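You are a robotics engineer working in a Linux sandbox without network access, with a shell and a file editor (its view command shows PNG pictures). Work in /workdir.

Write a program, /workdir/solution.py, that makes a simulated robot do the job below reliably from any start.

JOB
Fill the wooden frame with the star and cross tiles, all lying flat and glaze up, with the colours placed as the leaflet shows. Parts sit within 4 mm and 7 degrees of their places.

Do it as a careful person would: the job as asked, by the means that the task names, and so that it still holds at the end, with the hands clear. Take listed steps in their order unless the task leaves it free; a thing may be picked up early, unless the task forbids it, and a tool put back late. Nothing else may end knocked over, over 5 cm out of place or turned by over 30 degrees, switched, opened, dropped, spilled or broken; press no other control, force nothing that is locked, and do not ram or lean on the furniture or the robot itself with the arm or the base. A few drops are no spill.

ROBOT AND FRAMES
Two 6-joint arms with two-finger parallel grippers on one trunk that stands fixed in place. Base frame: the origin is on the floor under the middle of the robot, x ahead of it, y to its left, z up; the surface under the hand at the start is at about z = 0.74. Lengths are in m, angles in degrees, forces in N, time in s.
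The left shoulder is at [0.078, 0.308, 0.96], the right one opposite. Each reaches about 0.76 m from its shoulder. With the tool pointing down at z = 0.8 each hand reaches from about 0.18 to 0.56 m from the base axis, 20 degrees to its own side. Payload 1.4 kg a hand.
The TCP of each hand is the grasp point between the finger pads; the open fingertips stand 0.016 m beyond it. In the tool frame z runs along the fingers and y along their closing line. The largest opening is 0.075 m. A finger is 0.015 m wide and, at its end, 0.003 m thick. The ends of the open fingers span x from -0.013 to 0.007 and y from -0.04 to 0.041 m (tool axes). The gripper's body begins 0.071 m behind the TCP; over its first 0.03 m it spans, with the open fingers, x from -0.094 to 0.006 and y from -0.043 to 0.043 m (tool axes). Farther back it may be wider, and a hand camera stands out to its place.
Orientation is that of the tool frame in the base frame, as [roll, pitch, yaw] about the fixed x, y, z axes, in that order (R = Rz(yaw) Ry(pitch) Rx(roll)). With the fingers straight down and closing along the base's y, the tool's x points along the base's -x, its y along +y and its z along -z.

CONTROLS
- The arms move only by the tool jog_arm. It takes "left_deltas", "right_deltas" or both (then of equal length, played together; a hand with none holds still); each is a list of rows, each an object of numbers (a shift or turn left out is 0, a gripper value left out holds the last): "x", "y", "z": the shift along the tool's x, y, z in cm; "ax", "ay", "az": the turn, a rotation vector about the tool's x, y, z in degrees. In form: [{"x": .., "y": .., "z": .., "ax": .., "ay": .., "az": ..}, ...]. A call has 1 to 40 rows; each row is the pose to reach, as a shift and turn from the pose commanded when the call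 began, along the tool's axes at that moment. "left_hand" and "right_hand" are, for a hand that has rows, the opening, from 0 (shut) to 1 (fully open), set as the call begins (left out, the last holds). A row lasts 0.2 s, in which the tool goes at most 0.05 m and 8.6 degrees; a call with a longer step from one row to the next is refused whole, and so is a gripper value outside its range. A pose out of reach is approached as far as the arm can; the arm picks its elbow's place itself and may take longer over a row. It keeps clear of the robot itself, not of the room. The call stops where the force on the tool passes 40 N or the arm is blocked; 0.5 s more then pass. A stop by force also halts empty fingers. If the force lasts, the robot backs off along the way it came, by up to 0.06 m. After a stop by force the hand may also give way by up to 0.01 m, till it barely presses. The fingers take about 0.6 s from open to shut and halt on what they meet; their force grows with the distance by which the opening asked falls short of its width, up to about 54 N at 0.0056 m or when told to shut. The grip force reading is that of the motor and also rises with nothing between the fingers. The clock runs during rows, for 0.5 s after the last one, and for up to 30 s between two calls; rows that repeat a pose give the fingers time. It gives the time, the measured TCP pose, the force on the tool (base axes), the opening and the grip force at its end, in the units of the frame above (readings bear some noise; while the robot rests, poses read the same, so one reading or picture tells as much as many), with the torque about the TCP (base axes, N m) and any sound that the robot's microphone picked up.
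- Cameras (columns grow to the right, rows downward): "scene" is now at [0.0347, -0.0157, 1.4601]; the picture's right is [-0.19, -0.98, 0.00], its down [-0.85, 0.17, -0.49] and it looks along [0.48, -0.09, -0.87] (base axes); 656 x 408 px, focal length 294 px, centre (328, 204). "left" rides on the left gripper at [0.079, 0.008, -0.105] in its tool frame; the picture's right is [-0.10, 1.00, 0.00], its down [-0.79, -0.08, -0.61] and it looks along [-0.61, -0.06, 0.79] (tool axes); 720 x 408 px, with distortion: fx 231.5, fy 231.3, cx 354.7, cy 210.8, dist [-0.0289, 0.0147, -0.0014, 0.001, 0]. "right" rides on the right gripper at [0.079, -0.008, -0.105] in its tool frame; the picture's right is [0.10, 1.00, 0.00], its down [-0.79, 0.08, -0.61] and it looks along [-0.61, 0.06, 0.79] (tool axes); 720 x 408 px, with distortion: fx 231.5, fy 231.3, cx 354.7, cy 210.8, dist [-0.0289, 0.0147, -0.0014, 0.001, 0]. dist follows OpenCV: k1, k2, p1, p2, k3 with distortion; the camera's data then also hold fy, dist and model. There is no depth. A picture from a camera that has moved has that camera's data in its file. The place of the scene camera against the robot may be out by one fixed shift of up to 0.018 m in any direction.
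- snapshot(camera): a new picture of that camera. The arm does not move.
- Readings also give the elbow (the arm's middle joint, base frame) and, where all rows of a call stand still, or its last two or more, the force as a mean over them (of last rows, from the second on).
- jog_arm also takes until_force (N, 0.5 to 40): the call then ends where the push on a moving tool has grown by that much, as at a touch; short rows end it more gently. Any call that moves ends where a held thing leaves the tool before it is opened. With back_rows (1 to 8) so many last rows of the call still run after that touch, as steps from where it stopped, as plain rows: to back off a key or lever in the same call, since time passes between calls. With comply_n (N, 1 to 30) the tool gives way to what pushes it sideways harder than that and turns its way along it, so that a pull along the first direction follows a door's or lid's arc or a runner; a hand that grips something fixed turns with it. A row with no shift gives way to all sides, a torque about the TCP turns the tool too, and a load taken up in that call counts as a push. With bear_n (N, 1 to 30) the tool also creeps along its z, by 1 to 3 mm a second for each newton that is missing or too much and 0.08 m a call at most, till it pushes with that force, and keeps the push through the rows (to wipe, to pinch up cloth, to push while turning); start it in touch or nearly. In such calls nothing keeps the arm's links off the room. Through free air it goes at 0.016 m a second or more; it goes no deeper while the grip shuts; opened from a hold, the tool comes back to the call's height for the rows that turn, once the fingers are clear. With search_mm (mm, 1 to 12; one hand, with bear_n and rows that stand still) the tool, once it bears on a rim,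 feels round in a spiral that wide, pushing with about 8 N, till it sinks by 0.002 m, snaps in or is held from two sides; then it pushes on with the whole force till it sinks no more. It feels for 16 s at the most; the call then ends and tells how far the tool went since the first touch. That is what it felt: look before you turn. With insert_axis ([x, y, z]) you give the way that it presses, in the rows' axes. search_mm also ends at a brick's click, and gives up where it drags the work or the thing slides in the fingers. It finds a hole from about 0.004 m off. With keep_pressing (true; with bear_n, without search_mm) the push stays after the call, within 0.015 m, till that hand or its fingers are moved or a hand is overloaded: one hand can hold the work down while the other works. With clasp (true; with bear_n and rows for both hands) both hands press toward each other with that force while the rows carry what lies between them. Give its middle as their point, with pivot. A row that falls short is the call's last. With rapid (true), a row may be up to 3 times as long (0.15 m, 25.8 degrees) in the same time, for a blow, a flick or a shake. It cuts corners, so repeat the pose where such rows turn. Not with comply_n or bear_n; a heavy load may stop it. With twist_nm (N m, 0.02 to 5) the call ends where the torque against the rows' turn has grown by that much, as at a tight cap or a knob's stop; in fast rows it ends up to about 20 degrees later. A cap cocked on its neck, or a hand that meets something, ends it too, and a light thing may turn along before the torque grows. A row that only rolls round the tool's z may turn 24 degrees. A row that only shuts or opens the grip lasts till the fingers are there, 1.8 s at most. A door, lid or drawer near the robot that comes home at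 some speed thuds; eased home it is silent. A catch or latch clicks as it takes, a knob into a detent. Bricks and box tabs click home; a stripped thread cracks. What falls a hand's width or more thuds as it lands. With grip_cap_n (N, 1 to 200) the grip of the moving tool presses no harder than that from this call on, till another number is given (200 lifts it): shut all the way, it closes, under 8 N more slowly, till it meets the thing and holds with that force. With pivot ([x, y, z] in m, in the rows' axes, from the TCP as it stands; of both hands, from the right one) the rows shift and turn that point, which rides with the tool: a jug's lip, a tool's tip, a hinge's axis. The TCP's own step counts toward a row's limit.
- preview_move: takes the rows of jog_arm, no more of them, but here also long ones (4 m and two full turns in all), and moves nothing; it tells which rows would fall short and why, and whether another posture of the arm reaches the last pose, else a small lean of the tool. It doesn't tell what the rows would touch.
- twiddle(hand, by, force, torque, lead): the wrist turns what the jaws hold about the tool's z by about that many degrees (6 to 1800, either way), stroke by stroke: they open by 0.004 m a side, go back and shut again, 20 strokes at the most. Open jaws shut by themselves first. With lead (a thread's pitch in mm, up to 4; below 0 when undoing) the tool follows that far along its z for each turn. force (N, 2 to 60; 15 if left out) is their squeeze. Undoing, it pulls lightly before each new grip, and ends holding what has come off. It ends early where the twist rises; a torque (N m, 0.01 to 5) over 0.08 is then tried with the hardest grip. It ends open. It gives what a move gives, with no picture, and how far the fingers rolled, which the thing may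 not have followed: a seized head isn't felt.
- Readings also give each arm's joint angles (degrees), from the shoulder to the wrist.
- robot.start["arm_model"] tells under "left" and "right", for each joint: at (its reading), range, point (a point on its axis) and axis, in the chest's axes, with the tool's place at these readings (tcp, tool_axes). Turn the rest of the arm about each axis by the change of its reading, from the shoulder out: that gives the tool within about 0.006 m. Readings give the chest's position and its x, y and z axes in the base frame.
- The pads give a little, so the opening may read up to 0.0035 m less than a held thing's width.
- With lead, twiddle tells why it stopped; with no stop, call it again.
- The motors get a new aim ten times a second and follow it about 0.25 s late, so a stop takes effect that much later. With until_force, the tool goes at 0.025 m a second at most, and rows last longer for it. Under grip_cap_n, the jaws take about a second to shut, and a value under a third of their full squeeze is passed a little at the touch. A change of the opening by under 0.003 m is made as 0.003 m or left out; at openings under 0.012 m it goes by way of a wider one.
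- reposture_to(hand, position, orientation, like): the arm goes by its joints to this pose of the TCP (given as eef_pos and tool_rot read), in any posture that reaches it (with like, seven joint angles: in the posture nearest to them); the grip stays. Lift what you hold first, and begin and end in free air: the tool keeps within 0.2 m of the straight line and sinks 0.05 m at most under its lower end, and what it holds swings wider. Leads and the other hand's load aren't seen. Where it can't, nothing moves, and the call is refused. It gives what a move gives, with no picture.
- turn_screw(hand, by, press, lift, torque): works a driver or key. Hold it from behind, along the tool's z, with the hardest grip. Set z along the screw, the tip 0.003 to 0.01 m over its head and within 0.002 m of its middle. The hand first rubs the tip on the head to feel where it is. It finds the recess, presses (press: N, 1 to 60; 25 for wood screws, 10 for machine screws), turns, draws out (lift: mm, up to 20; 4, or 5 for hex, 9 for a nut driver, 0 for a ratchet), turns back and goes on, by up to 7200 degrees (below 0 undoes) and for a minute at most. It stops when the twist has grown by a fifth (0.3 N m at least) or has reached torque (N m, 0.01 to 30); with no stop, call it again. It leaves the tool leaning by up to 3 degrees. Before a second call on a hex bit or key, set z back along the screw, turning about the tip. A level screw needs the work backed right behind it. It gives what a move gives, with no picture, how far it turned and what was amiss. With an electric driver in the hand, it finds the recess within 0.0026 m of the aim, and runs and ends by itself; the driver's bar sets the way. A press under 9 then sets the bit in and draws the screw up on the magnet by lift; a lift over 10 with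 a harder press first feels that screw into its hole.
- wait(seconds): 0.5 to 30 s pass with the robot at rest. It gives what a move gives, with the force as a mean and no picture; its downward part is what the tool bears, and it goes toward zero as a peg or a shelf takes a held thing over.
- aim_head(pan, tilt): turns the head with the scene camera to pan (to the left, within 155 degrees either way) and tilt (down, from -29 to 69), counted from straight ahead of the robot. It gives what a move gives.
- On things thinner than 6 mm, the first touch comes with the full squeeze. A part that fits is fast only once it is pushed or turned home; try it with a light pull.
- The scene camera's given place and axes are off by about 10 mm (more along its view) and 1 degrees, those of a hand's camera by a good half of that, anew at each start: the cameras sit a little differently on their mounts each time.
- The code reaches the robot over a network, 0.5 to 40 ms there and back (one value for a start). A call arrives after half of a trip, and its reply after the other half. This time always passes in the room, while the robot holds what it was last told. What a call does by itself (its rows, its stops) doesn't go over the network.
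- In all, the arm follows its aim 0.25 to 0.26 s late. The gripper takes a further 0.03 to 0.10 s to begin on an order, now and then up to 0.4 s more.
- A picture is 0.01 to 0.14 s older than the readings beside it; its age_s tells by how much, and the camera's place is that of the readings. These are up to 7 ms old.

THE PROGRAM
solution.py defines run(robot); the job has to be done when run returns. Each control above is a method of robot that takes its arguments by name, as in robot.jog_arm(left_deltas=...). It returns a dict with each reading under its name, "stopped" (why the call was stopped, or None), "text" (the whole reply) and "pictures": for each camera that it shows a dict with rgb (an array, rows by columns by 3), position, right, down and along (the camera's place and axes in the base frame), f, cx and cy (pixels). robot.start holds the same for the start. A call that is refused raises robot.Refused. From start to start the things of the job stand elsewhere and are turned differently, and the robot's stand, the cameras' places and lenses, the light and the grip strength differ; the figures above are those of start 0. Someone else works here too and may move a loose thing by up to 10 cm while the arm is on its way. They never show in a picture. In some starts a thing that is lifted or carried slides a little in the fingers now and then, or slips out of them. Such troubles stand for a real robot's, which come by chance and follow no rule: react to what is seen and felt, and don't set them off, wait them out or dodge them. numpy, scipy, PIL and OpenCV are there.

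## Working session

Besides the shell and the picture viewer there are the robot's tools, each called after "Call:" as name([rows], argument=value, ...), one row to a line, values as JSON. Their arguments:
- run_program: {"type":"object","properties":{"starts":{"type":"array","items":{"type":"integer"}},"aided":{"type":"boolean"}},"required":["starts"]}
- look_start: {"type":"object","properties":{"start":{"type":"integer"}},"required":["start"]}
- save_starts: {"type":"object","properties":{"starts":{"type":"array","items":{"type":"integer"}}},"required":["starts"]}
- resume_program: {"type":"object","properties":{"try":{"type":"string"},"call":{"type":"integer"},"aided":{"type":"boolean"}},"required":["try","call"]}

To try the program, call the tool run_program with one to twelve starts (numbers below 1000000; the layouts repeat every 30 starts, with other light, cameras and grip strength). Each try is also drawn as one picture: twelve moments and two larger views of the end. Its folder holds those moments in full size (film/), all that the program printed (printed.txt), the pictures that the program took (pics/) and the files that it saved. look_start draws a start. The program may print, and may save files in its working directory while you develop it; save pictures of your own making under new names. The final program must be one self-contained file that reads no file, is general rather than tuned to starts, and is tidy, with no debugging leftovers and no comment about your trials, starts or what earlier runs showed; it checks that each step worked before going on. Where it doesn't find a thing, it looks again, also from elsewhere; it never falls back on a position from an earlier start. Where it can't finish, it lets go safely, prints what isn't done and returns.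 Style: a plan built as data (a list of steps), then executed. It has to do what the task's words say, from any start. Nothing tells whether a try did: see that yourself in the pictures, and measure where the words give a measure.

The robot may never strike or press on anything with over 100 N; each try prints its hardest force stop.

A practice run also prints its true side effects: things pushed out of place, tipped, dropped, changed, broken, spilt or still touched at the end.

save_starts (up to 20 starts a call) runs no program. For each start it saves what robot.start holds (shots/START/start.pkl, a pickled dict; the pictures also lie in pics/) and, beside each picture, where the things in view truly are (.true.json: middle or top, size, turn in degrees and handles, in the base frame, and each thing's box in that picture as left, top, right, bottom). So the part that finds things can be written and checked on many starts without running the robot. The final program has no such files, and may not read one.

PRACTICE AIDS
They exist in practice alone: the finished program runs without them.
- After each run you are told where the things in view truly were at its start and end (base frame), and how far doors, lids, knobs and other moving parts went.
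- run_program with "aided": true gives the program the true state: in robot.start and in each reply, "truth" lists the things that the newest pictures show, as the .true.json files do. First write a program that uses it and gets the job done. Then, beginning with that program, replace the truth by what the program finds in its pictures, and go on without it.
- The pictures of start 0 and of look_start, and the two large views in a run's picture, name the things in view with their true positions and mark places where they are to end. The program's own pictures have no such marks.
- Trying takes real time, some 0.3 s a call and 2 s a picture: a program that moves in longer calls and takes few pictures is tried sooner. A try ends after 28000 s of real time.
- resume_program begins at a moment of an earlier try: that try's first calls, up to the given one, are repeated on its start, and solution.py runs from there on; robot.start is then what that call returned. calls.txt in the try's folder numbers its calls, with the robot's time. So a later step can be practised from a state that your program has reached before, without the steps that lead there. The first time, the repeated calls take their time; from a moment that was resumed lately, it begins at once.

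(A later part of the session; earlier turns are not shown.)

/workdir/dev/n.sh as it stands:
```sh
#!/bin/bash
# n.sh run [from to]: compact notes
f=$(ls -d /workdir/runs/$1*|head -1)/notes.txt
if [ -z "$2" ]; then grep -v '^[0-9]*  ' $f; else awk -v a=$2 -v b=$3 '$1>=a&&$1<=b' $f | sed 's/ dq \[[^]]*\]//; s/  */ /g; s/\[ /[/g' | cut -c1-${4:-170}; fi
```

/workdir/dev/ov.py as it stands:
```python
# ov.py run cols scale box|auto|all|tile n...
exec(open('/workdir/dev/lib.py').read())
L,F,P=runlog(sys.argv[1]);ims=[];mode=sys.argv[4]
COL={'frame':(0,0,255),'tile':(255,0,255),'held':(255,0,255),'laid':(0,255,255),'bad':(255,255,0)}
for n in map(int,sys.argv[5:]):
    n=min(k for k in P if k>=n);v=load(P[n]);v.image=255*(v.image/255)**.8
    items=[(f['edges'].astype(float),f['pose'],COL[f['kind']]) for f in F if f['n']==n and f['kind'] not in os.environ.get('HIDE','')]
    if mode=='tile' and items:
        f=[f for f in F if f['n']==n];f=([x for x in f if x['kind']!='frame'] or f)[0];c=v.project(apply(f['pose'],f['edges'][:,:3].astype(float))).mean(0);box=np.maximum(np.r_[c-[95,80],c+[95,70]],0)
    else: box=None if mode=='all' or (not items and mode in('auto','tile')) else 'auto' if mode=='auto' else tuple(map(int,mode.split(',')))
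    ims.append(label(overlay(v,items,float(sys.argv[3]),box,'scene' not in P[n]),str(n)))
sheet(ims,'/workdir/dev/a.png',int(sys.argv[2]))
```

View /workdir/dev/b.png

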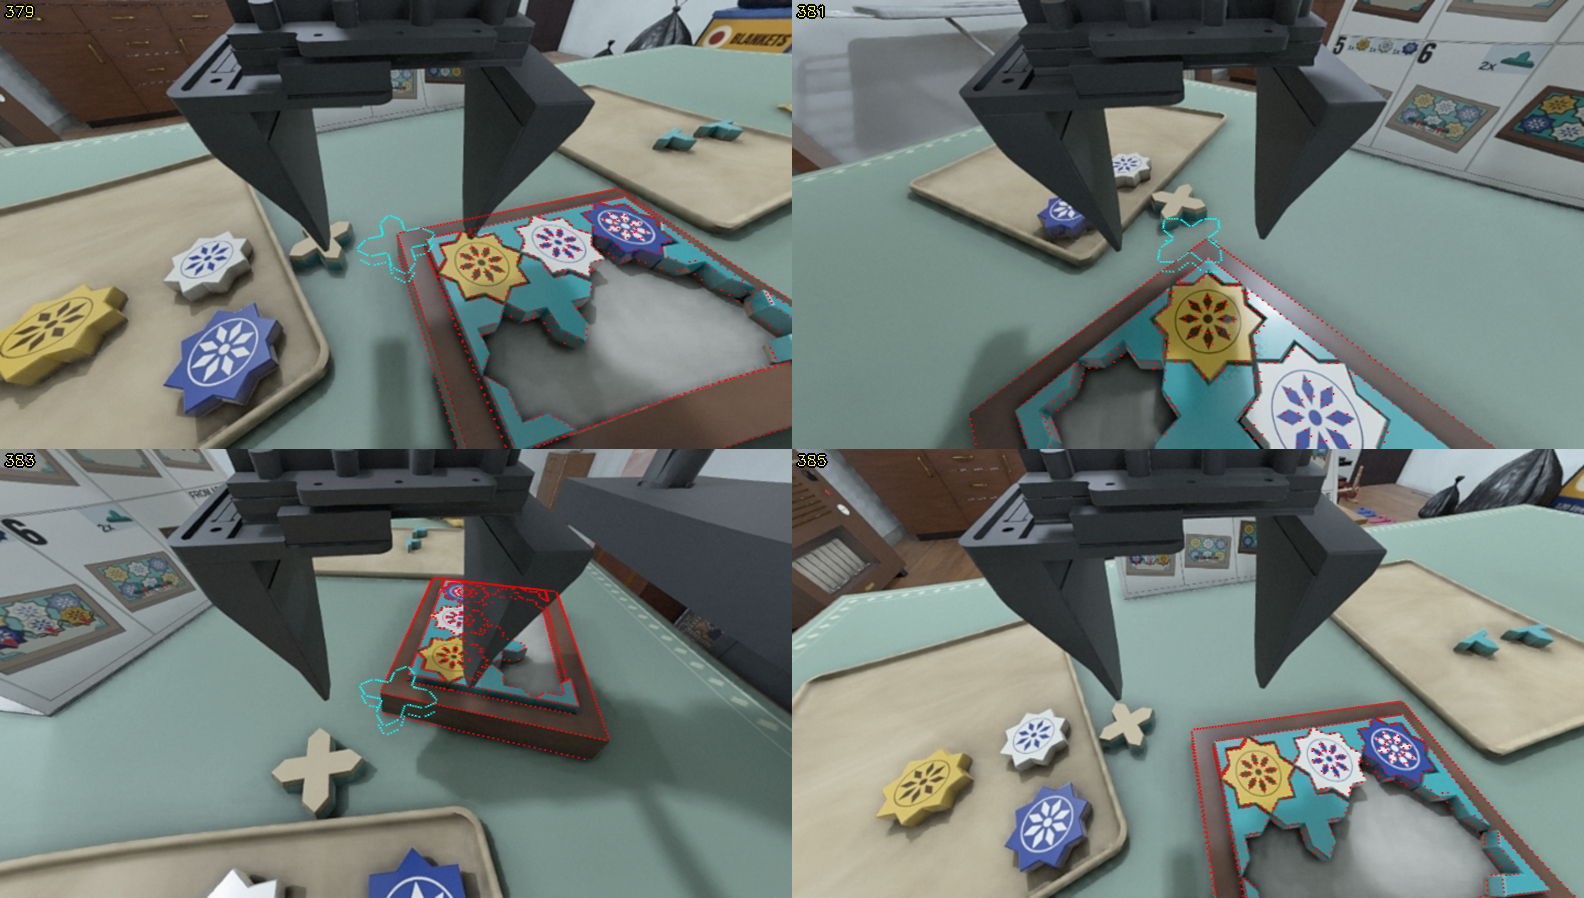

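View /workdir/dev/a.png

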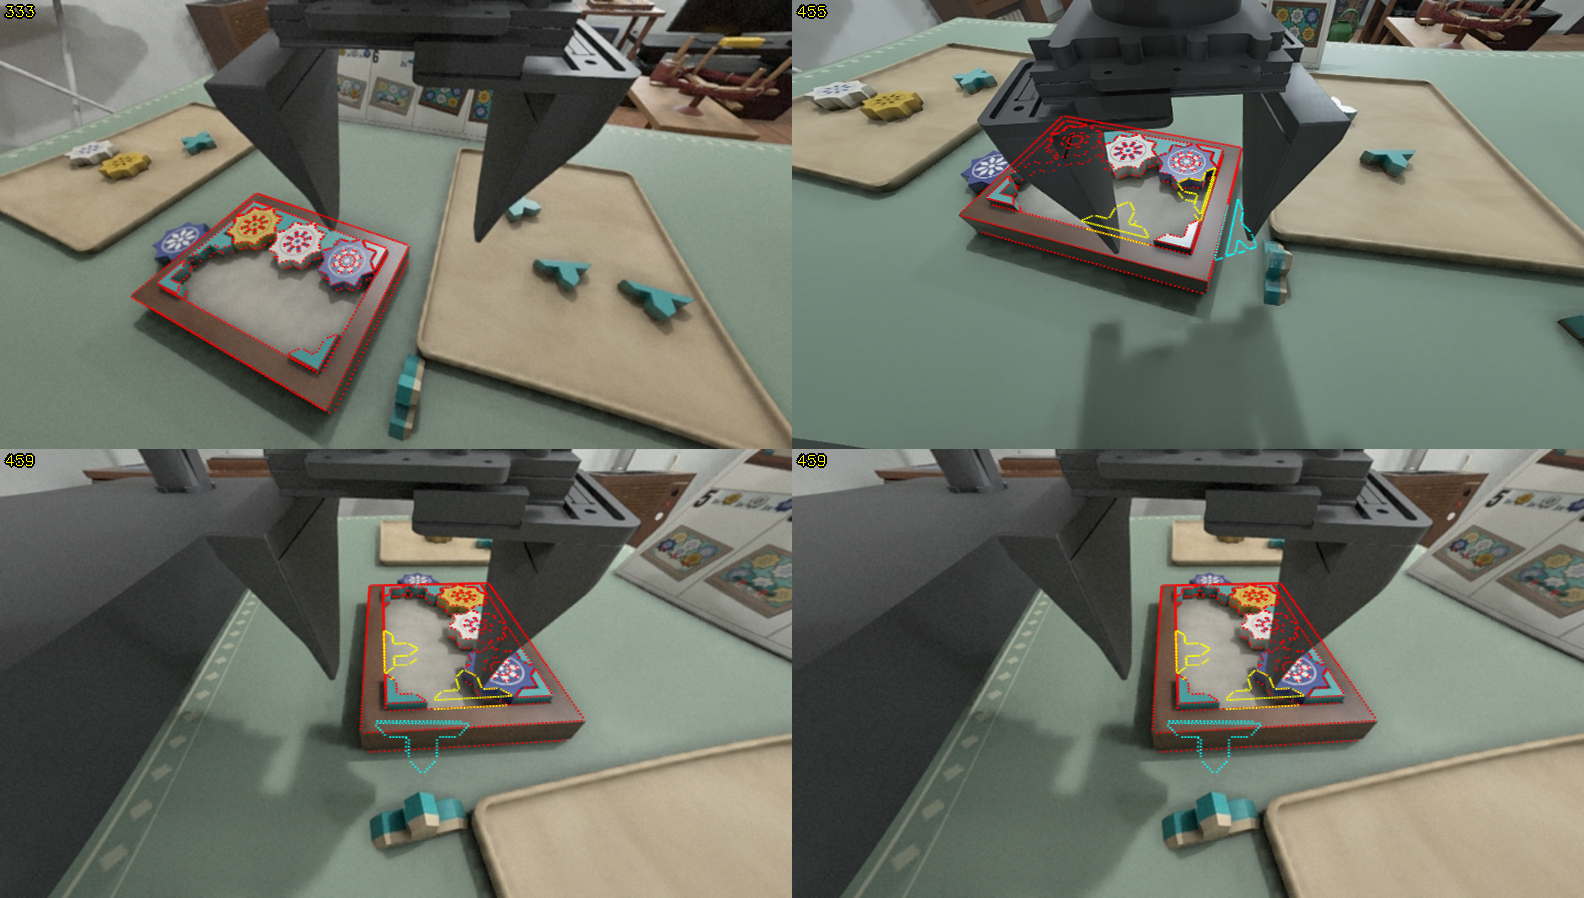

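```bash
cd /workdir; for r in 23 7 2 28; do echo == $r; dev/n.sh 026_start$r | grep -v "ROUTE\|SEAT\|INSERT\|SURVEY\|CALIB\|text\|WORK" | awk '/GRAB/{g=$0;if(!t)next} {if(g&&!t)print g; g=""; print; t=($0!~/CHECK.*True|GRAB/)}' | sed 's/  */ /g; s/missing //' | cut -c1-130; done
```

```text
== 23
51 LOOK 440 270 
55 LOOK 440 -330 
59 LOOK 530 240 {('half', 'teal'): 1, ('star', 'yellow'): 1}
63 LOOK 530 -300 {('half', 'teal'): 1, ('star', 'yellow'): 1}
67 LOOK 410 350 {('half', 'teal'): 1, ('star', 'yellow'): 1}
71 LOOK 410 -410 {('half', 'teal'): 1, ('star', 'yellow'): 1}
75 LOOK 399 -93 {('half', 'teal'): 1, ('star', 'yellow'): 1}
81 TRIANGULATE half teal 0.00 (45 -83 0.0 0.0) lean 0
81 TRIANGULATE star yellow 0.00 (45 -83 0.0 0.0) lean 0
83 LOOK 412 -11 {('half', 'teal'): 1, ('star', 'yellow'): 1}
91 TRIANGULATE half teal 0.00 (45 -1 0.0 0.0) lean 0
91 TRIANGULATE star yellow 0.00 (45 -1 0.0 0.0) lean 0
95 LOOK 424 72 {('half', 'teal'): 1, ('star', 'yellow'): 1}
103 TRIANGULATE half teal 0.28 (61 59 -0.1 -173.7) lean 35
103 TRIANGULATE star yellow 0.00 (47 82 0.0 0.0) lean 0
105 LOOK 310 -80 {('half', 'teal'): 1, ('star', 'yellow'): 1}
113 TRIANGULATE half teal 0.00 (-45 -83 0.0 0.0) lean 0
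113 TRIANGULATE star yellow 0.00 (-45 -83 0.0 0.0) lean 0
115 LOOK 323 3 {('half', 'teal'): 1, ('star', 'yellow'): 1}
123 TRIANGULATE half teal 0.00 (-45 1 0.0 0.0) lean 0
123 TRIANGULATE star yellow 0.00 (-45 1 0.0 0.0) lean 0
125 LOOK 336 85 {('half', 'teal'): 1, ('star', 'yellow'): 1}
131 TRIANGULATE half teal 0.00 (-44 84 0.0 0.0) lean 0
131 TRIANGULATE star yellow 0.12 (-14 117 -8.9 12.2) lean 50
133 LOOK 300 480 {('half', 'teal'): 1}
135 LOOK 430 480 {('half', 'teal'): 1}
137 LOOK 560 480 {('half', 'teal'): 1}
139 LOOK 560 300 {('half', 'teal'): 1}
141 LOOK 430 300 {('half', 'teal'): 1}
143 LOOK 300 300 {('half', 'teal'): 1}
145 LOOK 300 100 {('half', 'teal'): 1}
151 TRIANGULATE half teal 0.00 (-81 94 0.0 0.0) lean 0
153 LOOK 430 100 {('half', 'teal'): 1}
159 TRIANGULATE half teal 0.27 (35 100 -2.3 -81.0) lean 52
161 LOOK 560 100 {('half', 'teal'): 1}
163 LOOK 560 -100 {('half', 'teal'): 1}
167 LOOK 430 -100 {('half', 'teal'): 1}
173 TRIANGULATE half teal 0.23 (34 -101 6.4 78.5) lean 41
175 LOOK 300 -100 {('half', 'teal'): 1}
181 TRIANGULATE half teal 0.00 (-52 -105 0.0 0.0) lean 0
183 LOOK 300 -300 {('half', 'teal'): 1}
185 LOOK 430 -300 {('half', 'teal'): 1}
187 LOOK 560 -300 {('half', 'teal'): 1}
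189 LOOK 560 -480 {('half', 'teal'): 1}
191 LOOK 430 -480 {('half', 'teal'): 1}
195 GRAB right half teal (378 -333 762.2 61.3) tilt 10 w 31 op 51 cost 0.1
259 GRAB right half teal (459 -241 756.2 -103.3) tilt 15 w 31 op 51 cost 0.2
290 CHECK half (0 96 0.0 -90.0) True 0.05n 0.20 0.11 [ 0.6 -1.4 0.3] T[ 0.6 -0.1 -0.5 0.0] 
354 GRAB left star blue (406 181 760.1 5.3) tilt 10 w 55 op 75 cost 0.1
385 CHECK star (32 -64 0.0 0.0) True 0.03 0.13 [ 1.6 -0.4 -0.6] T[-2.0 0.8 -0.5 0.0] 
389 GRAB right half teal (431 -425 757.9 167.0) tilt 0 w 31 op 51 cost 1.0
400 INJECT half (0 -96 0.0 90.0) [-2.9 -2.7 0.0 0.0 0.0 3.4]
410 CHECK half (0 -96 0.0 90.0) False -0.23 [0.0 0.0 0.0] T[-6.4 7.0 5.5 29.0] 
410 TROUBLE in confirm the tile does not lie flat sc 0.62
414 LOOK 355 -87 {('half', 'teal'): 2}
420 TRIANGULATE half teal 0.63 (-4 -98 11.7 102.8) lean 27
420 RESCUE half teal (350 -100 786.7 94.5) err [ 0.1 -0.9 -0.0] tilt 27 true 29
423 DETOUR 7.8
426 GRAB left half teal (352 -100 786.7 95.6) tilt 20 w 31 op 45 cost 1.0
432 SET DOWN (260 -200 757.0 30.0)
438 LOOK 349 -89 {('half', 'teal'): 1}
444 TRIANGULATE half teal 0.30 (13 -83 8.0 87.9) lean 56
450 GRAB right half teal (376 -235 759.0 -2.5) tilt 0 w 18 op 38 cost 0.7
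481 CHECK half (0 -96 0.0 90.0) True -0.07 0.07 0.04 0.14 [-0.3 -1.4 0.6] T[ 0.4 1.9 -0.5 0.0] 
512 GRAB left cross teal (583 236 760.3 25.9) tilt 15 w 45 op 65 cost 0.9
543 CHECK cross (0 -32 0.0 0.0) True 0.06 0.10 [-0.2 -0.8 -0.2] T[-0.5 -0.3 -0.5 0.0] 
545 GRAB left star blue (385 359 760.5 25.0) tilt 0 w 55 op 75 cost 0.2
578 CHECK star (-32 64 0.0 0.0) True 0.06 0.10 [2.1 0.5 0.1] T[ 1.7 1.2 -0.5 0.0] 
580 GRAB left star white (492 189 763.9 12.0) tilt 5 w 55 op 75 cost 0.2
587 INJECT drop star white 0.70 (379 58 825.8 155.2)
594 LOOK 373 50 {('star', 'white'): 1}
600 TRIANGULATE star white 0.84 (-2 65 18.0 6.0) lean 1
600 RESCUE star white (374 61 793.0 -1.2) err [-0.6 0.6 1.5] tilt 1 true 0
603 DETOUR 6.5
606 GRAB left star white (375 60 793.0 -1.7) tilt 0 w 55 op 75 cost 0.3
616 SET DOWN (260 200 757.0 -30.0)
624 GRAB left star white (262 199 755.8 -29.7) tilt 0 w 55 op 75 cost 0.3
690 GRAB right half teal (451 -335 758.3 -176.9) tilt 5 w 31 op 51 cost 0.7
727 CHECK half (-64 32 0.0 0.0) True 0.09 0.14 [ 1.0 0.3 -0.5] T[ 2.1 1.8 -0.5 0.0] 
729 GRAB right half teal (258 -199 752.2 32.0) tilt 0 w 31 op 51 cost 0.9
762 CHECK star (-32 64 0.0 0.0) True -0.00 0.24 [1.5 2.0 0.5] T[ 1.7 1.2 -0.5 0.0] 
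770 CHECK half (-64 32 0.0 0.0) True -0.01 0.01 -0.07 0.03 0.14 [ 1.0 1.9 -0.3] T[ 2.1 1.8 -0.5 0.0] 
END real time 1550 clock 1308.8 calls 771
== 7
40 !!! stopped in row 7 (right hand): the held thing left the tool; the commanded pose is now the measured one []
41 TROUBLE in drag the frame is not in the hand sc 0.76
51 TROUBLE in drag the frame has been moved sc 0.75
85 LOOK 520 132 
89 LOOK 520 -468 
93 LOOK 610 102 {('star', 'yellow'): 1}
97 LOOK 610 -438 {('star', 'yellow'): 1}
101 LOOK 490 212 {('star', 'yellow'): 1}
105 LOOK 490 -548 {('star', 'yellow'): 1}
109 LOOK 383 -160 {('star', 'yellow'): 1}
115 TRIANGULATE star yellow 0.00 (45 -83 0.0 0.0) lean 0
117 LOOK 397 -78 {('star', 'yellow'): 1}
123 TRIANGULATE star yellow 0.00 (45 -0 0.0 0.0) lean 0
125 LOOK 412 4 {('star', 'yellow'): 1}
131 TRIANGULATE star yellow 0.00 (45 83 0.0 0.0) lean 0
139 GRAB right half teal (492 -459 763.9 68.3) tilt 5 w 31 op 51 cost 0.1
162 GRAB right half teal (487 -358 756.6 0.9) tilt 0 w 31 op 51 cost 0.7
185 CHECK half (64 -32 0.0 180.0) True 0.12 0.17 [ 0.6 1.9 -2.0] T[ 1.2 1.9 -0.5 0.0] 
187 GRAB right half teal (568 -344 753.3 -98.5) tilt 10 w 31 op 51 cost 0.3
206 INJECT half (0 96 0.0 -90.0) [-3.2 1.7 0.0 0.0 0.0 -2.2]
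216 CHECK half (0 96 0.0 -90.0) False -0.28 [0.0 0.0 0.0] T[-0.5 5.3 3.5 31.0] 
216 TROUBLE in confirm the tile does not lie flat sc 0.65
220 LOOK 367 13 {('half', 'teal'): 1}
226 TRIANGULATE half teal 0.57 (15 91 7.8 -117.5) lean 29
226 RESCUE half teal (381 18 782.8 -126.3) err [0.9 0.7 0.2] tilt 29 true 31
229 DETOUR 7.1
232 GRAB right half teal (382 18 782.8 -126.6) tilt 10 w 31 op 51 cost 0.5
238 SET DOWN (340 120 757.0 -90.0)
248 GRAB left half teal (354 117 756.4 -93.5) tilt 5 w 31 op 51 cost 0.2
277 CHECK half (0 96 0.0 -90.0) True 0.05 0.24 [ 0.7 -1.2 0.6] T[ 2.0 -1.3 -0.5 0.0] 
304 GRAB left star white (572 291 764.8 9.6) tilt 15 w 55 op 75 cost 0.5
337 TROUBLE in approach things have changed about the tile sc 0.39
343 GRAB left star blue (475 115 760.0 -2.4) tilt 25 w 55 op 75 cost 0.5
376 GRAB right half teal (472 -529 763.2 -9.9) tilt 5 w 31 op 51 cost 0.7
403 CHECK half (0 -96 0.0 90.0) True 0.03 0.01 0.16 [ 1.6 -1.6 -0.8] T[ 1.5 0.6 -0.5 0.0] 
406 DETOUR 8.8
409 GRAB right cross teal (665 -398 757.7 76.5) tilt 30 w 18 op 38 cost 2.5
422 SET DOWN (540 -200 757.0 90.0)
430 GRAB right cross teal (537 -198 756.4 90.5) tilt 5 w 45 op 65 cost 0.3
438 !!! stopped in row 6 (right hand): the held thing left the tool; the commanded pose is now the measured one []
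439 TROUBLE in travel the arm was stopped on its way sc 0.69
443 LOOK 406 -83 {('cross', 'teal'): 1}
449 TRIANGULATE cross teal 0.00 (55 -4 0.0 0.0) lean 0
451 LOOK 520 132 {('cross', 'teal'): 1}
455 LOOK 520 -468 {('cross', 'teal'): 1}
459 LOOK 610 102 {('cross', 'teal'): 1}
463 LOOK 610 -438 {('cross', 'teal'): 1}
467 LOOK 490 212 {('cross', 'teal'): 1}
471 LOOK 490 -548 {('cross', 'teal'): 1}
475 LOOK 383 -160 {('cross', 'teal'): 1}
481 TRIANGULATE cross teal 0.46 (47 -59 19.9 -15.1) lean 47
483 LOOK 397 -78 {('cross', 'teal'): 1}
489 TRIANGULATE cross teal 0.00 (45 0 0.0 0.0) lean 0
491 LOOK 412 4 {('cross', 'teal'): 1}
497 TRIANGULATE cross teal 0.00 (43 85 0.0 0.0) lean 0
501 LOOK 294 -145 {('cross', 'teal'): 1}
509 TRIANGULATE cross teal 0.34 (0 -110 29.0 4.9) lean 53
511 LOOK 309 -62 {('cross', 'teal'): 1}
517 TRIANGULATE cross teal 0.25 (-37 64 7.5 44.7) lean 1
519 LOOK 323 20 {('cross', 'teal'): 1}
527 TRIANGULATE cross teal 0.33 (-32 87 7.9 22.9) lean 46
529 LOOK 300 480 {('cross', 'teal'): 1}
531 LOOK 430 480 {('cross', 'teal'): 1}
533 LOOK 560 480 {('cross', 'teal'): 1}
535 LOOK 560 300 {('cross', 'teal'): 1}
537 LOOK 430 300 {('cross', 'teal'): 1}
539 LOOK 300 300 {('cross', 'teal'): 1}
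541 LOOK 300 100 {('cross', 'teal'): 1}
543 LOOK 430 100 {('cross', 'teal'): 1}
545 LOOK 560 100 {('cross', 'teal'): 1}
547 LOOK 560 -100 {('cross', 'teal'): 1}
551 LOOK 430 -100 {('cross', 'teal'): 1}
557 TRIANGULATE cross teal 0.45 (48 -53 20.9 53.7) lean 51
559 LOOK 300 -100 {('cross', 'teal'): 1}
565 TRIANGULATE cross teal 0.13 (-10 -92 9.2 86.9) lean 22
569 GRAB right cross teal (461 -139 756.4 6.6) tilt 0 w 45 op 65 cost 0.5
599 DETOUR 10.7
602 GRAB left cross teal (658 149 762.4 19.2) tilt 45 w 18 op 38 cost 4.0
617 SET DOWN (300 -280 757.0 -60.0)
627 GRAB right cross teal (313 -287 756.4 -61.1) tilt 0 w 45 op 65 cost 0.2
640 INJECT cross (0 -32 0.0 0.0) [-2.4 -3.8 0.0 0.0 0.0 -3.7]
652 CHECK cross (0 -32 0.0 0.0) False -0.09 -0.04 [0.0 0.0 0.0] T[-4.1 -1.5 7.5 24.0] 
652 TROUBLE in confirm the tile does not lie flat sc 0.69
656 LOOK 347 -101 {('cross', 'teal'): 1}
662 TRIANGULATE cross teal 0.57 (-6 -31 6.4 8.9) lean 23
662 RESCUE cross teal (342 -99 781.4 -2.2) err [ 1.2 0.4 -0.4] tilt 23 true 24
665 DETOUR 5.9
668 GRAB right cross teal (342 -99 781.4 -2.2) tilt 10 w 45 op 65 cost 0.1
676 SET DOWN (380 -280 757.0 -30.0)
684 GRAB right cross teal (378 -280 750.6 -29.6) tilt 0 w 45 op 65 cost 0.2
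705 CHECK cross (0 -32 0.0 0.0) True 0.07 0.05 [0.2 0.2 0.2] T[-0.4 0.3 -0.5 0.0] 
709 GRAB left star blue (484 293 761.0 17.8) tilt 5 w 55 op 75 cost 0.2
738 CHECK star (-32 64 0.0 0.0) True 0.07 0.15 [ 0.1 -0.6 -1.2] T[-0.8 -0.7 -0.5 0.0] 
845 GRAB right half teal (556 -535 761.6 170.0) tilt 20 w 31 op 51 cost 3.4
889 CHECK star (32 -64 0.0 0.0) True 0.22? 0.17 [ 1.6 -0.4 0.4] T[ 0.1 -0.5 -0.5 0.0] 
889 CHECK star (-32 64 0.0 0.0) True 0.10 0.24 [ 0.6 1.5 -1.1] T[ 0.1 -0.5 -0.5 0.0] 
END real time 1684 clock 1503.2 calls 890
== 2
40 !!! stopped in row 4 (right hand): the held thing left the tool; the commanded pose is now the measured one []
41 TROUBLE in drag the frame is not in the hand sc 0.77
75 LOOK 503 200 
79 LOOK 503 -400 
83 LOOK 593 170 {('half', 'teal'): 3, ('star', 'yellow'): 2}
87 LOOK 593 -370 {('half', 'teal'): 3, ('star', 'yellow'): 2}
91 LOOK 473 280 {('half', 'teal'): 2, ('star', 'yellow'): 2}
95 LOOK 473 -480 {('half', 'teal'): 2, ('star', 'yellow'): 1}
99 LOOK 382 -131 {('star', 'yellow'): 1}
105 TRIANGULATE star yellow 0.14 (40 -63 6.6 43.3) lean 38
107 LOOK 395 -49 {('star', 'yellow'): 1}
113 TRIANGULATE star yellow 0.00 (45 -1 0.0 0.0) lean 0
115 LOOK 408 34 {('star', 'yellow'): 1}
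123 TRIANGULATE star yellow 0.10 (38 107 13.7 16.2) lean 23
129 GRAB right half teal (444 -408 764.2 71.3) tilt 5 w 31 op 51 cost 0.1
140 INJECT half (64 32 0.0 180.0) [-4.3 0.2 0.0 0.0 0.0 2.6]
150 CHECK half (64 32 0.0 180.0) False -0.29 [0.0 0.0 0.0] T[-3.5 -2.4 4.5 24.0] 
150 TROUBLE in confirm the tile does not lie flat sc 0.74
154 LOOK 407 -19 {('half', 'teal'): 1}
160 TRIANGULATE half teal 0.69 (66 37 8.3 -174.0) lean 20
160 RESCUE half teal (420 -15 783.3 178.1) err [ 1.9 0.2 -1.1] tilt 20 true 24
163 DETOUR 6.6
166 GRAB right half teal (421 -15 783.3 177.8) tilt 10 w 31 op 51 cost 0.2
172 SET DOWN (500 -160 757.0 120.0)
180 GRAB right half teal (503 -160 756.3 119.4) tilt 5 w 31 op 51 cost 0.2
294 GRAB left star white (527 321 761.8 16.8) tilt 10 w 55 op 75 cost 0.2
309 INJECT drop star white 0.54 (447 123 825.2 160.0)
316 LOOK 437 111 {('star', 'white'): 1}
318 LOOK 503 200 {('star', 'white'): 1}
320 LOOK 503 -400 {('star', 'blue'): 1}
324 LOOK 593 170 {('star', 'blue'): 1}
328 LOOK 593 -370 {('star', 'blue'): 1}
332 LOOK 473 280 {('star', 'blue'): 1}
336 LOOK 473 -480 {('star', 'blue'): 1}
340 LOOK 380 -132 {('star', 'blue'): 1}
346 TRIANGULATE star blue 0.19 (45 -69 4.1 30.3) lean 30
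348 LOOK 395 -50 {('star', 'blue'): 1}
354 TRIANGULATE star blue 0.16 (31 3 9.1 -4.1) lean 18
356 LOOK 409 32 {('star', 'blue'): 1}
362 TRIANGULATE star blue 0.00 (47 82 0.0 0.0) lean 0
366 LOOK 292 -116 {('star', 'blue'): 1}
374 TRIANGULATE star blue 0.14 (-40 -65 21.6 38.1) lean 34
376 LOOK 306 -34 {('star', 'blue'): 1}
382 TRIANGULATE star blue 0.00 (-45 1 0.0 0.0) lean 0
384 LOOK 321 48 {('star', 'blue'): 1}
392 TRIANGULATE star blue 0.18 (-39 73 5.3 -17.5) lean 24
394 LOOK 300 480 {('star', 'blue'): 1}
396 LOOK 430 480 {('star', 'blue'): 1}
398 LOOK 560 480 {('star', 'blue'): 1}
400 LOOK 560 300 {('star', 'blue'): 1}
402 LOOK 430 300 {('star', 'blue'): 1}
404 LOOK 300 300 {('star', 'blue'): 1}
406 LOOK 300 100 {('star', 'blue'): 1}
412 TRIANGULATE star blue 0.00 (-71 133 0.0 0.0) lean 0
414 LOOK 430 100 {('star', 'blue'): 1}
416 LOOK 560 100 {('star', 'blue'): 1}
418 LOOK 560 -100 {('star', 'blue'): 1}
422 LOOK 430 -100 {('star', 'blue'): 1}
428 TRIANGULATE star blue 0.20 (42 -6 12.9 -0.3) lean 34
430 LOOK 300 -100 {('star', 'blue'): 1}
436 TRIANGULATE star blue 0.00 (-41 -65 0.0 0.0) lean 0
438 LOOK 300 -300 {('star', 'blue'): 1}
440 LOOK 430 -300 {('star', 'blue'): 1}
442 LOOK 560 -300 {('star', 'blue'): 1}
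444 LOOK 560 -480 {('star', 'blue'): 1}
446 LOOK 430 -480 {('star', 'blue'): 1}
448 LOOK 300 -480 {('star', 'blue'): 1}
454 GRAB left star white (456 123 771.9 1.6) tilt 10 w 55 op 75 cost 0.1
487 GRAB left star blue (436 322 758.6 24.5) tilt 20 w 55 op 75 cost 0.3
498 INJECT drop star blue 0.29 (406 196 824.6 172.7)
505 LOOK 399 179 {('star', 'blue'): 2, ('star', 'yellow'): 1}
507 LOOK 503 200 {('star', 'yellow'): 1}
509 LOOK 503 -400 {('star', 'yellow'): 1}
513 LOOK 593 170 {('star', 'yellow'): 1}
517 LOOK 593 -370 {('star', 'yellow'): 1}
521 LOOK 473 280 {('star', 'yellow'): 1}
527 GRAB left star blue (391 199 765.2 20.0) tilt 20 w 55 op 75 cost 0.6
529 TROUBLE in see_tile the tile is not where it was sc 0.37
533 LOOK 391 199 {('star', 'blue'): 1}
535 LOOK 503 200 {('star', 'blue'): 1}
539 GRAB left star blue (458 140 758.3 4.6) tilt 20 w 55 op 75 cost 0.3
597 GRAB right cross teal (613 -342 763.7 80.0) tilt 20 w 18 op 38 cost 1.9
622 TROUBLE in steer the fingers did not get down to their place sc 0.64
628 TROUBLE in approach things have changed about the tile sc 0.31
634 GRAB right cross teal (619 -337 764.1 80.3) tilt 20 w 18 op 38 cost 2.0
659 TROUBLE in steer the fingers did not get down to their place sc 0.67
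669 TROUBLE in approach things have changed about the tile sc 0.30
679 GRAB right cross teal (621 -333 765.4 80.7) tilt 20 w 18 op 38 cost 2.0
709 DETOUR 10.2
712 GRAB left cross teal (630 203 759.7 25.8) tilt 40 w 18 op 38 cost 3.4
727 SET DOWN (300 -240 757.0 -60.0)
737 GRAB right cross teal (306 -240 755.2 -63.3) tilt 0 w 45 op 65 cost 0.3
774 GRAB left star blue (395 196 765.8 14.3) tilt 5 w 55 op 75 cost 0.1
780 TROUBLE in see_tile the tile is not where it was sc 0.38
784 LOOK 394 197 {('star', 'blue'): 1}
786 RESCUE star blue (389 199 770.6 17.6) err [-15.9 22.0 3.5] tilt 19 true 23
789 DETOUR 5.9
792 GRAB left star blue (390 198 770.4 18.2) tilt 10 w 55 op 75 cost 0.1
800 SET DOWN (300 160 757.0 0.0)
808 GRAB left star blue (295 158 759.9 -0.6) tilt 5 w 55 op 75 cost 0.2
839 CHECK star (-32 64 0.0 45.0) True 0.09 0.16 [ 0.4 -0.3 -0.7] T[-0.3 0.5 -0.5 0.0] 
874 GRAB left star yellow (523 245 757.1 32.1) tilt 10 w 55 op 75 cost 0.3
887 INJECT drop star yellow 0.49 (416 78 825.5 148.8)
894 LOOK 407 64 {('star', 'yellow'): 1}
900 TRIANGULATE star yellow 0.76 (51 140 2.1 32.6) lean 17
900 RESCUE star yellow (417 91 777.1 26.1) err [ 0.8 -0.2 -0.0] tilt 17 true 17
903 DETOUR 6.7
906 GRAB left star yellow (416 92 777.1 26.3) tilt 10 w 55 op 75 cost 0.1
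914 SET DOWN (260 160 757.0 60.0)
924 GRAB right star yellow (255 165 758.3 56.9) tilt 10 w 55 op 75 cost 0.5
949 GRAB right half teal (522 -390 761.8 -169.3) tilt 0 w 31 op 51 cost 0.7
958 INJECT half (-64 32 0.0 0.0) [3.2 2.9 0.0 0.0 0.0 2.2]
970 CHECK half (-64 32 0.0 0.0) False 0.02 -0.22 [0.0 0.0 0.0] T[ 2.1 -0.6 13.5 30.0] 
970 TROUBLE in confirm the tile does not lie flat sc 0.63
974 LOOK 303 -3 {('half', 'teal'): 1}
980 TRIANGULATE half teal 0.00 (-52 32 0.0 0.0) lean 0
982 LOOK 503 200 {('half', 'teal'): 1}
986 LOOK 503 -400 {('half', 'teal'): 1}
990 LOOK 593 170 {('half', 'teal'): 1}
994 LOOK 593 -370 {('half', 'teal'): 1}
998 LOOK 473 280 {('half', 'teal'): 1}
1002 LOOK 473 -480 {('half', 'teal'): 1}
1006 LOOK 384 -131 {('half', 'teal'): 1}
1012 TRIANGULATE half teal 0.00 (44 -84 0.0 0.0) lean 0
1014 LOOK 395 -48 {('half', 'teal'): 1}
1020 TRIANGULATE half teal 0.00 (45 0 0.0 0.0) lean 0
1022 LOOK 406 35 {('half', 'teal'): 1}
1028 TRIANGULATE half teal 0.00 (43 85 0.0 0.0) lean 0
1032 LOOK 295 -119 {('half', 'teal'): 1}
1040 TRIANGULATE half teal 0.00 (-46 -83 0.0 0.0) lean 0
1042 LOOK 306 -36 {('half', 'teal'): 1}
1048 TRIANGULATE half teal 0.66 (-63 30 10.4 -6.1) lean 28
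1048 RESCUE half teal (293 -3 785.4 -14.9) err [ 0.1 0.9 -0.6] tilt 28 true 30
1051 DETOUR 6.4
1054 GRAB right half teal (292 -3 785.4 -14.4) tilt 5 w 31 op 51 cost 0.2
1060 SET DOWN (300 -240 757.0 -90.0)
1068 GRAB right half teal (304 -238 755.6 -89.3) tilt 0 w 31 op 51 cost 0.2
1095 GRAB right half teal (523 -473 763.7 178.1) tilt 5 w 31 op 51 cost 0.7
1140 CHECK star (32 -64 0.0 0.0) True 0.19? 0.13 [0.9 0.6 0.9] T[ 0.4 0.9 -0.5 0.0] 
1140 CHECK star (-32 64 0.0 45.0) True 0.10 0.18 [0.5 1.2 0.2] T[-0.3 0.5 -0.5 0.0] 
1140 CHECK half (-64 32 0.0 0.0) True 0.09 0.16 [1.9 0.6 0.9] T[-0.0 -0.0 -0.5 0.0] 
END real time 2115 clock 1931.8 calls 1141
== 28
51 LOOK 431 279 
55 LOOK 431 -321 
59 LOOK 521 249 
63 LOOK 521 -291 {('half', 'teal'): 1, ('star', 'white'): 1}
67 LOOK 401 359 {('half', 'teal'): 1, ('star', 'white'): 1}
71 LOOK 401 -401 {('half', 'teal'): 1}
77 GRAB right half teal (393 -346 763.6 69.7) tilt 10 w 31 op 51 cost 0.1
84 INJECT drop half teal 1.17 (419 21 825.7 -98.8)
91 LOOK 419 20 {('half', 'teal'): 1}
99 CHECK half (64 32 0.0 180.0) True 0.13 0.08 0.13 [-0.0 3.7 1.0] T[-0.4 5.1 -0.5 0.0] 
126 GRAB right half teal (462 -228 760.0 -95.3) tilt 10 w 31 op 51 cost 0.1
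135 INJECT drop half teal 1.22 (376 79 826.8 172.3)
142 LOOK 376 77 {('half', 'teal'): 1}
148 TRIANGULATE half teal 0.73 (-27 80 3.7 -50.8) lean 14
148 RESCUE half teal (351 82 778.7 -58.8) err [ 0.8 1.3 -1.5] tilt 14 true 14
151 DETOUR 7.0
154 GRAB left half teal (350 82 778.7 -58.7) tilt 0 w 31 op 51 cost 0.8
162 SET DOWN (260 200 757.0 -150.0)
170 TROUBLE in approach things have changed about the tile sc 0.74
176 GRAB left half teal (259 202 752.3 -150.5) tilt 0 w 31 op 51 cost 0.3
236 GRAB left star white (457 247 761.8 41.3) tilt 5 w 55 op 75 cost 0.1
251 INJECT star (32 0 0.0 45.0) [1.4 4.0 0.0 0.0 0.0 2.3]
263 CHECK star (32 0 0.0 45.0) False -0.07 -0.08 [ 0.0 -0.0 0.0] T[ 4.9 4.4 10.5 23.0] 
263 TROUBLE in confirm the tile does not lie flat sc 0.73
267 LOOK 398 -5 {('star', 'white'): 1}
273 TRIANGULATE star white 0.85 (30 4 10.6 46.1) lean 23
273 RESCUE star white (397 0 785.6 38.8) err [0.1 0.1 0.8] tilt 23 true 23
276 DETOUR 6.8
279 GRAB left star white (397 0 785.6 38.4) tilt 5 w 55 op 75 cost 0.2
287 SET DOWN (260 200 757.0 60.0)
295 GRAB left star white (491 424 764.0 1.7) tilt 5 w 55 op 75 cost 0.4
359 GRAB right half teal (372 -237 759.8 6.5) tilt 0 w 18 op 38 cost 0.7
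380 CHECK half (0 -96 0.0 90.0) True 0.07 0.19 [ 0.9 -0.1 -0.3] T[ 0.5 0.9 -0.5 0.0] 
382 GRAB right cross teal (553 -277 763.0 81.1) tilt 10 w 45 op 65 cost 0.3
391 INJECT cross (0 32 0.0 90.0) [ 4.9 -1.1 0.0 0.0 0.0 0.6]
405 GRAB left cross teal (558 266 760.4 8.5) tilt 15 w 45 op 65 cost 0.3
467 GRAB left star white (258 200 755.6 60.0) tilt 0 w 55 op 75 cost 0.3
474 INJECT star (-32 0 0.0 90.0) [ 1.9 -4.6 0.0 0.0 0.0 1.3]
488 CHECK star (-32 0 0.0 90.0) False 0.04 -0.08 -0.10n [0.0 0.0 0.0] T[ 4.9 -2.1 12.5 29.0] 
488 TROUBLE in confirm the tile does not lie flat sc 0.63
492 LOOK 334 4 {('star', 'white'): 1}
498 TRIANGULATE star white 0.85 (-34 3 11.6 -0.6) lean 29
498 RESCUE star white (333 7 786.6 -7.3) err [-0.1 0.3 0.2] tilt 29 true 29
501 DETOUR 6.5
504 GRAB left star white (333 6 786.6 -6.7) tilt 5 w 55 op 75 cost 0.2
510 SET DOWN (260 200 757.0 -30.0)
518 GRAB left star white (261 200 755.1 -30.9) tilt 0 w 55 op 75 cost 0.3
601 GRAB right half teal (450 -416 757.3 177.0) tilt 0 w 31 op 51 cost 0.7
659 TROUBLE in enter the tile does not go into its slot sc 0.71
661 SET DOWN (451 -417 757.7 177.7)
669 GRAB right half teal (454 -420 757.1 177.0) tilt 0 w 31 op 51 cost 0.7
728 CHECK star (-32 64 0.0 0.0) True 0.12 0.29 [-0.3 1.8 0.1] T[-1.1 -0.2 -0.5 0.0] 
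END real time 1383 clock 1113.7 calls 729
```

```bash
cd /workdir; grep -h -c "INSERT" runs/*/notes.txt | paste -sd+ | bc; for f in runs/*/notes.txt; do grep -H "left the tool" $f | grep -v text | cut -c1-90; done; grep -n "41\|force" runs/026_start16/notes.txt | grep '!!!' | cut -c1-200
```

```text
runs/014_start1/notes.txt:44 !!! stopped in row 3 (right hand): the held thing left the to
runs/022_start23/notes.txt:171 !!! stopped in row 8 (left hand): the held thing left the t
runs/022_start4/notes.txt:35 !!! stopped in row 5 (left hand): the held thing left the too
runs/023_start24/notes.txt:33 !!! stopped in row 8 (right hand): the held thing left the t
runs/023_start24/notes.txt:54 !!! stopped in row 4 (right hand): the held thing left the t
runs/023_start4/notes.txt:37 !!! stopped in row 5 (left hand): the held thing left the too
runs/024_start24/notes.txt:40 !!! stopped in row 7 (right hand): the held thing left the t
runs/025_start2/notes.txt:40 !!! stopped in row 4 (right hand): the held thing left the to
runs/025_start7/notes.txt:38 !!! stopped in row 8 (right hand): the held thing left the to
runs/025_start8/notes.txt:42 !!! stopped in row 5 (left hand): the held thing left the too
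runs/026_start13/notes.txt:254 !!! stopped in row 5 (left hand): the held thing left the t
runs/026_start2/notes.txt:40 !!! stopped in row 4 (right hand): the held thing left the to
runs/026_start7/notes.txt:40 !!! stopped in row 7 (right hand): the held thing left the to
runs/026_start7/notes.txt:438 !!! stopped in row 6 (right hand): the held thing left the t
573:680 !!! stopped in row 28 (right hand): the force on the tool passed its limit at 41 N (the readings are from after the stop); the commanded pose is now the measured one []bash: bc: command not found
```

```bash
cd /workdir; grep " spot" runs/026_start23/notes.txt | head -6 | sed 's/ [-0-9.]* [-0-9.]*)/)/g' | cut -c1-260; rm -f dev/a.png; HIDE=frame python3 dev/ov.py 026_start23 2 1.1 all 53 57 61 65 69 73
```

```text
55  spot 7 sw(483 367) sw(498 190) sb(414 182) sy(407 271) sb(399 361) ct(598 239) su(491 278)
59  spot 13 ht(455 -239) ct(553 -300) ht(377 -235) ht(355 -411) ht(438 -422) ht(458 -335) sw(483 367) sw(498 190) sb(414 182) sy(407 271) sb(399 361) ct(598 239) su(491 278)
63  spot 13 sw(500 189) sw(485 366) sy(408 270) su(493 278) sb(415 181) ct(600 239) ht(455 -239) ct(553 -300) ht(377 -235) ht(355 -411) ht(438 -422) ht(458 -335) sb(399 361)
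67  spot 13 ht(465 -235) ct(559 -299) ht(442 -424) ht(463 -335) ht(381 -233) sw(500 189) sw(485 366) sy(408 270) su(493 278) sb(415 181) ct(600 239) ht(355 -411) sb(399 361)
71  spot 13 sw(485 368) sw(501 191) sy(408 272) su(492 280) sb(417 181) sb(401 361) ht(465 -235) ct(559 -299) ht(442 -424) ht(463 -335) ht(381 -233) ct(600 239) ht(355 -411)
75  spot 13 ht(359 -411) ht(464 -236) ht(378 -237) ht(463 -334) ht(439 -421) sw(485 368) sw(501 191) sy(408 272) su(492 280) sb(417 181) sb(401 361) ct(559 -299) ct(600 239)
```

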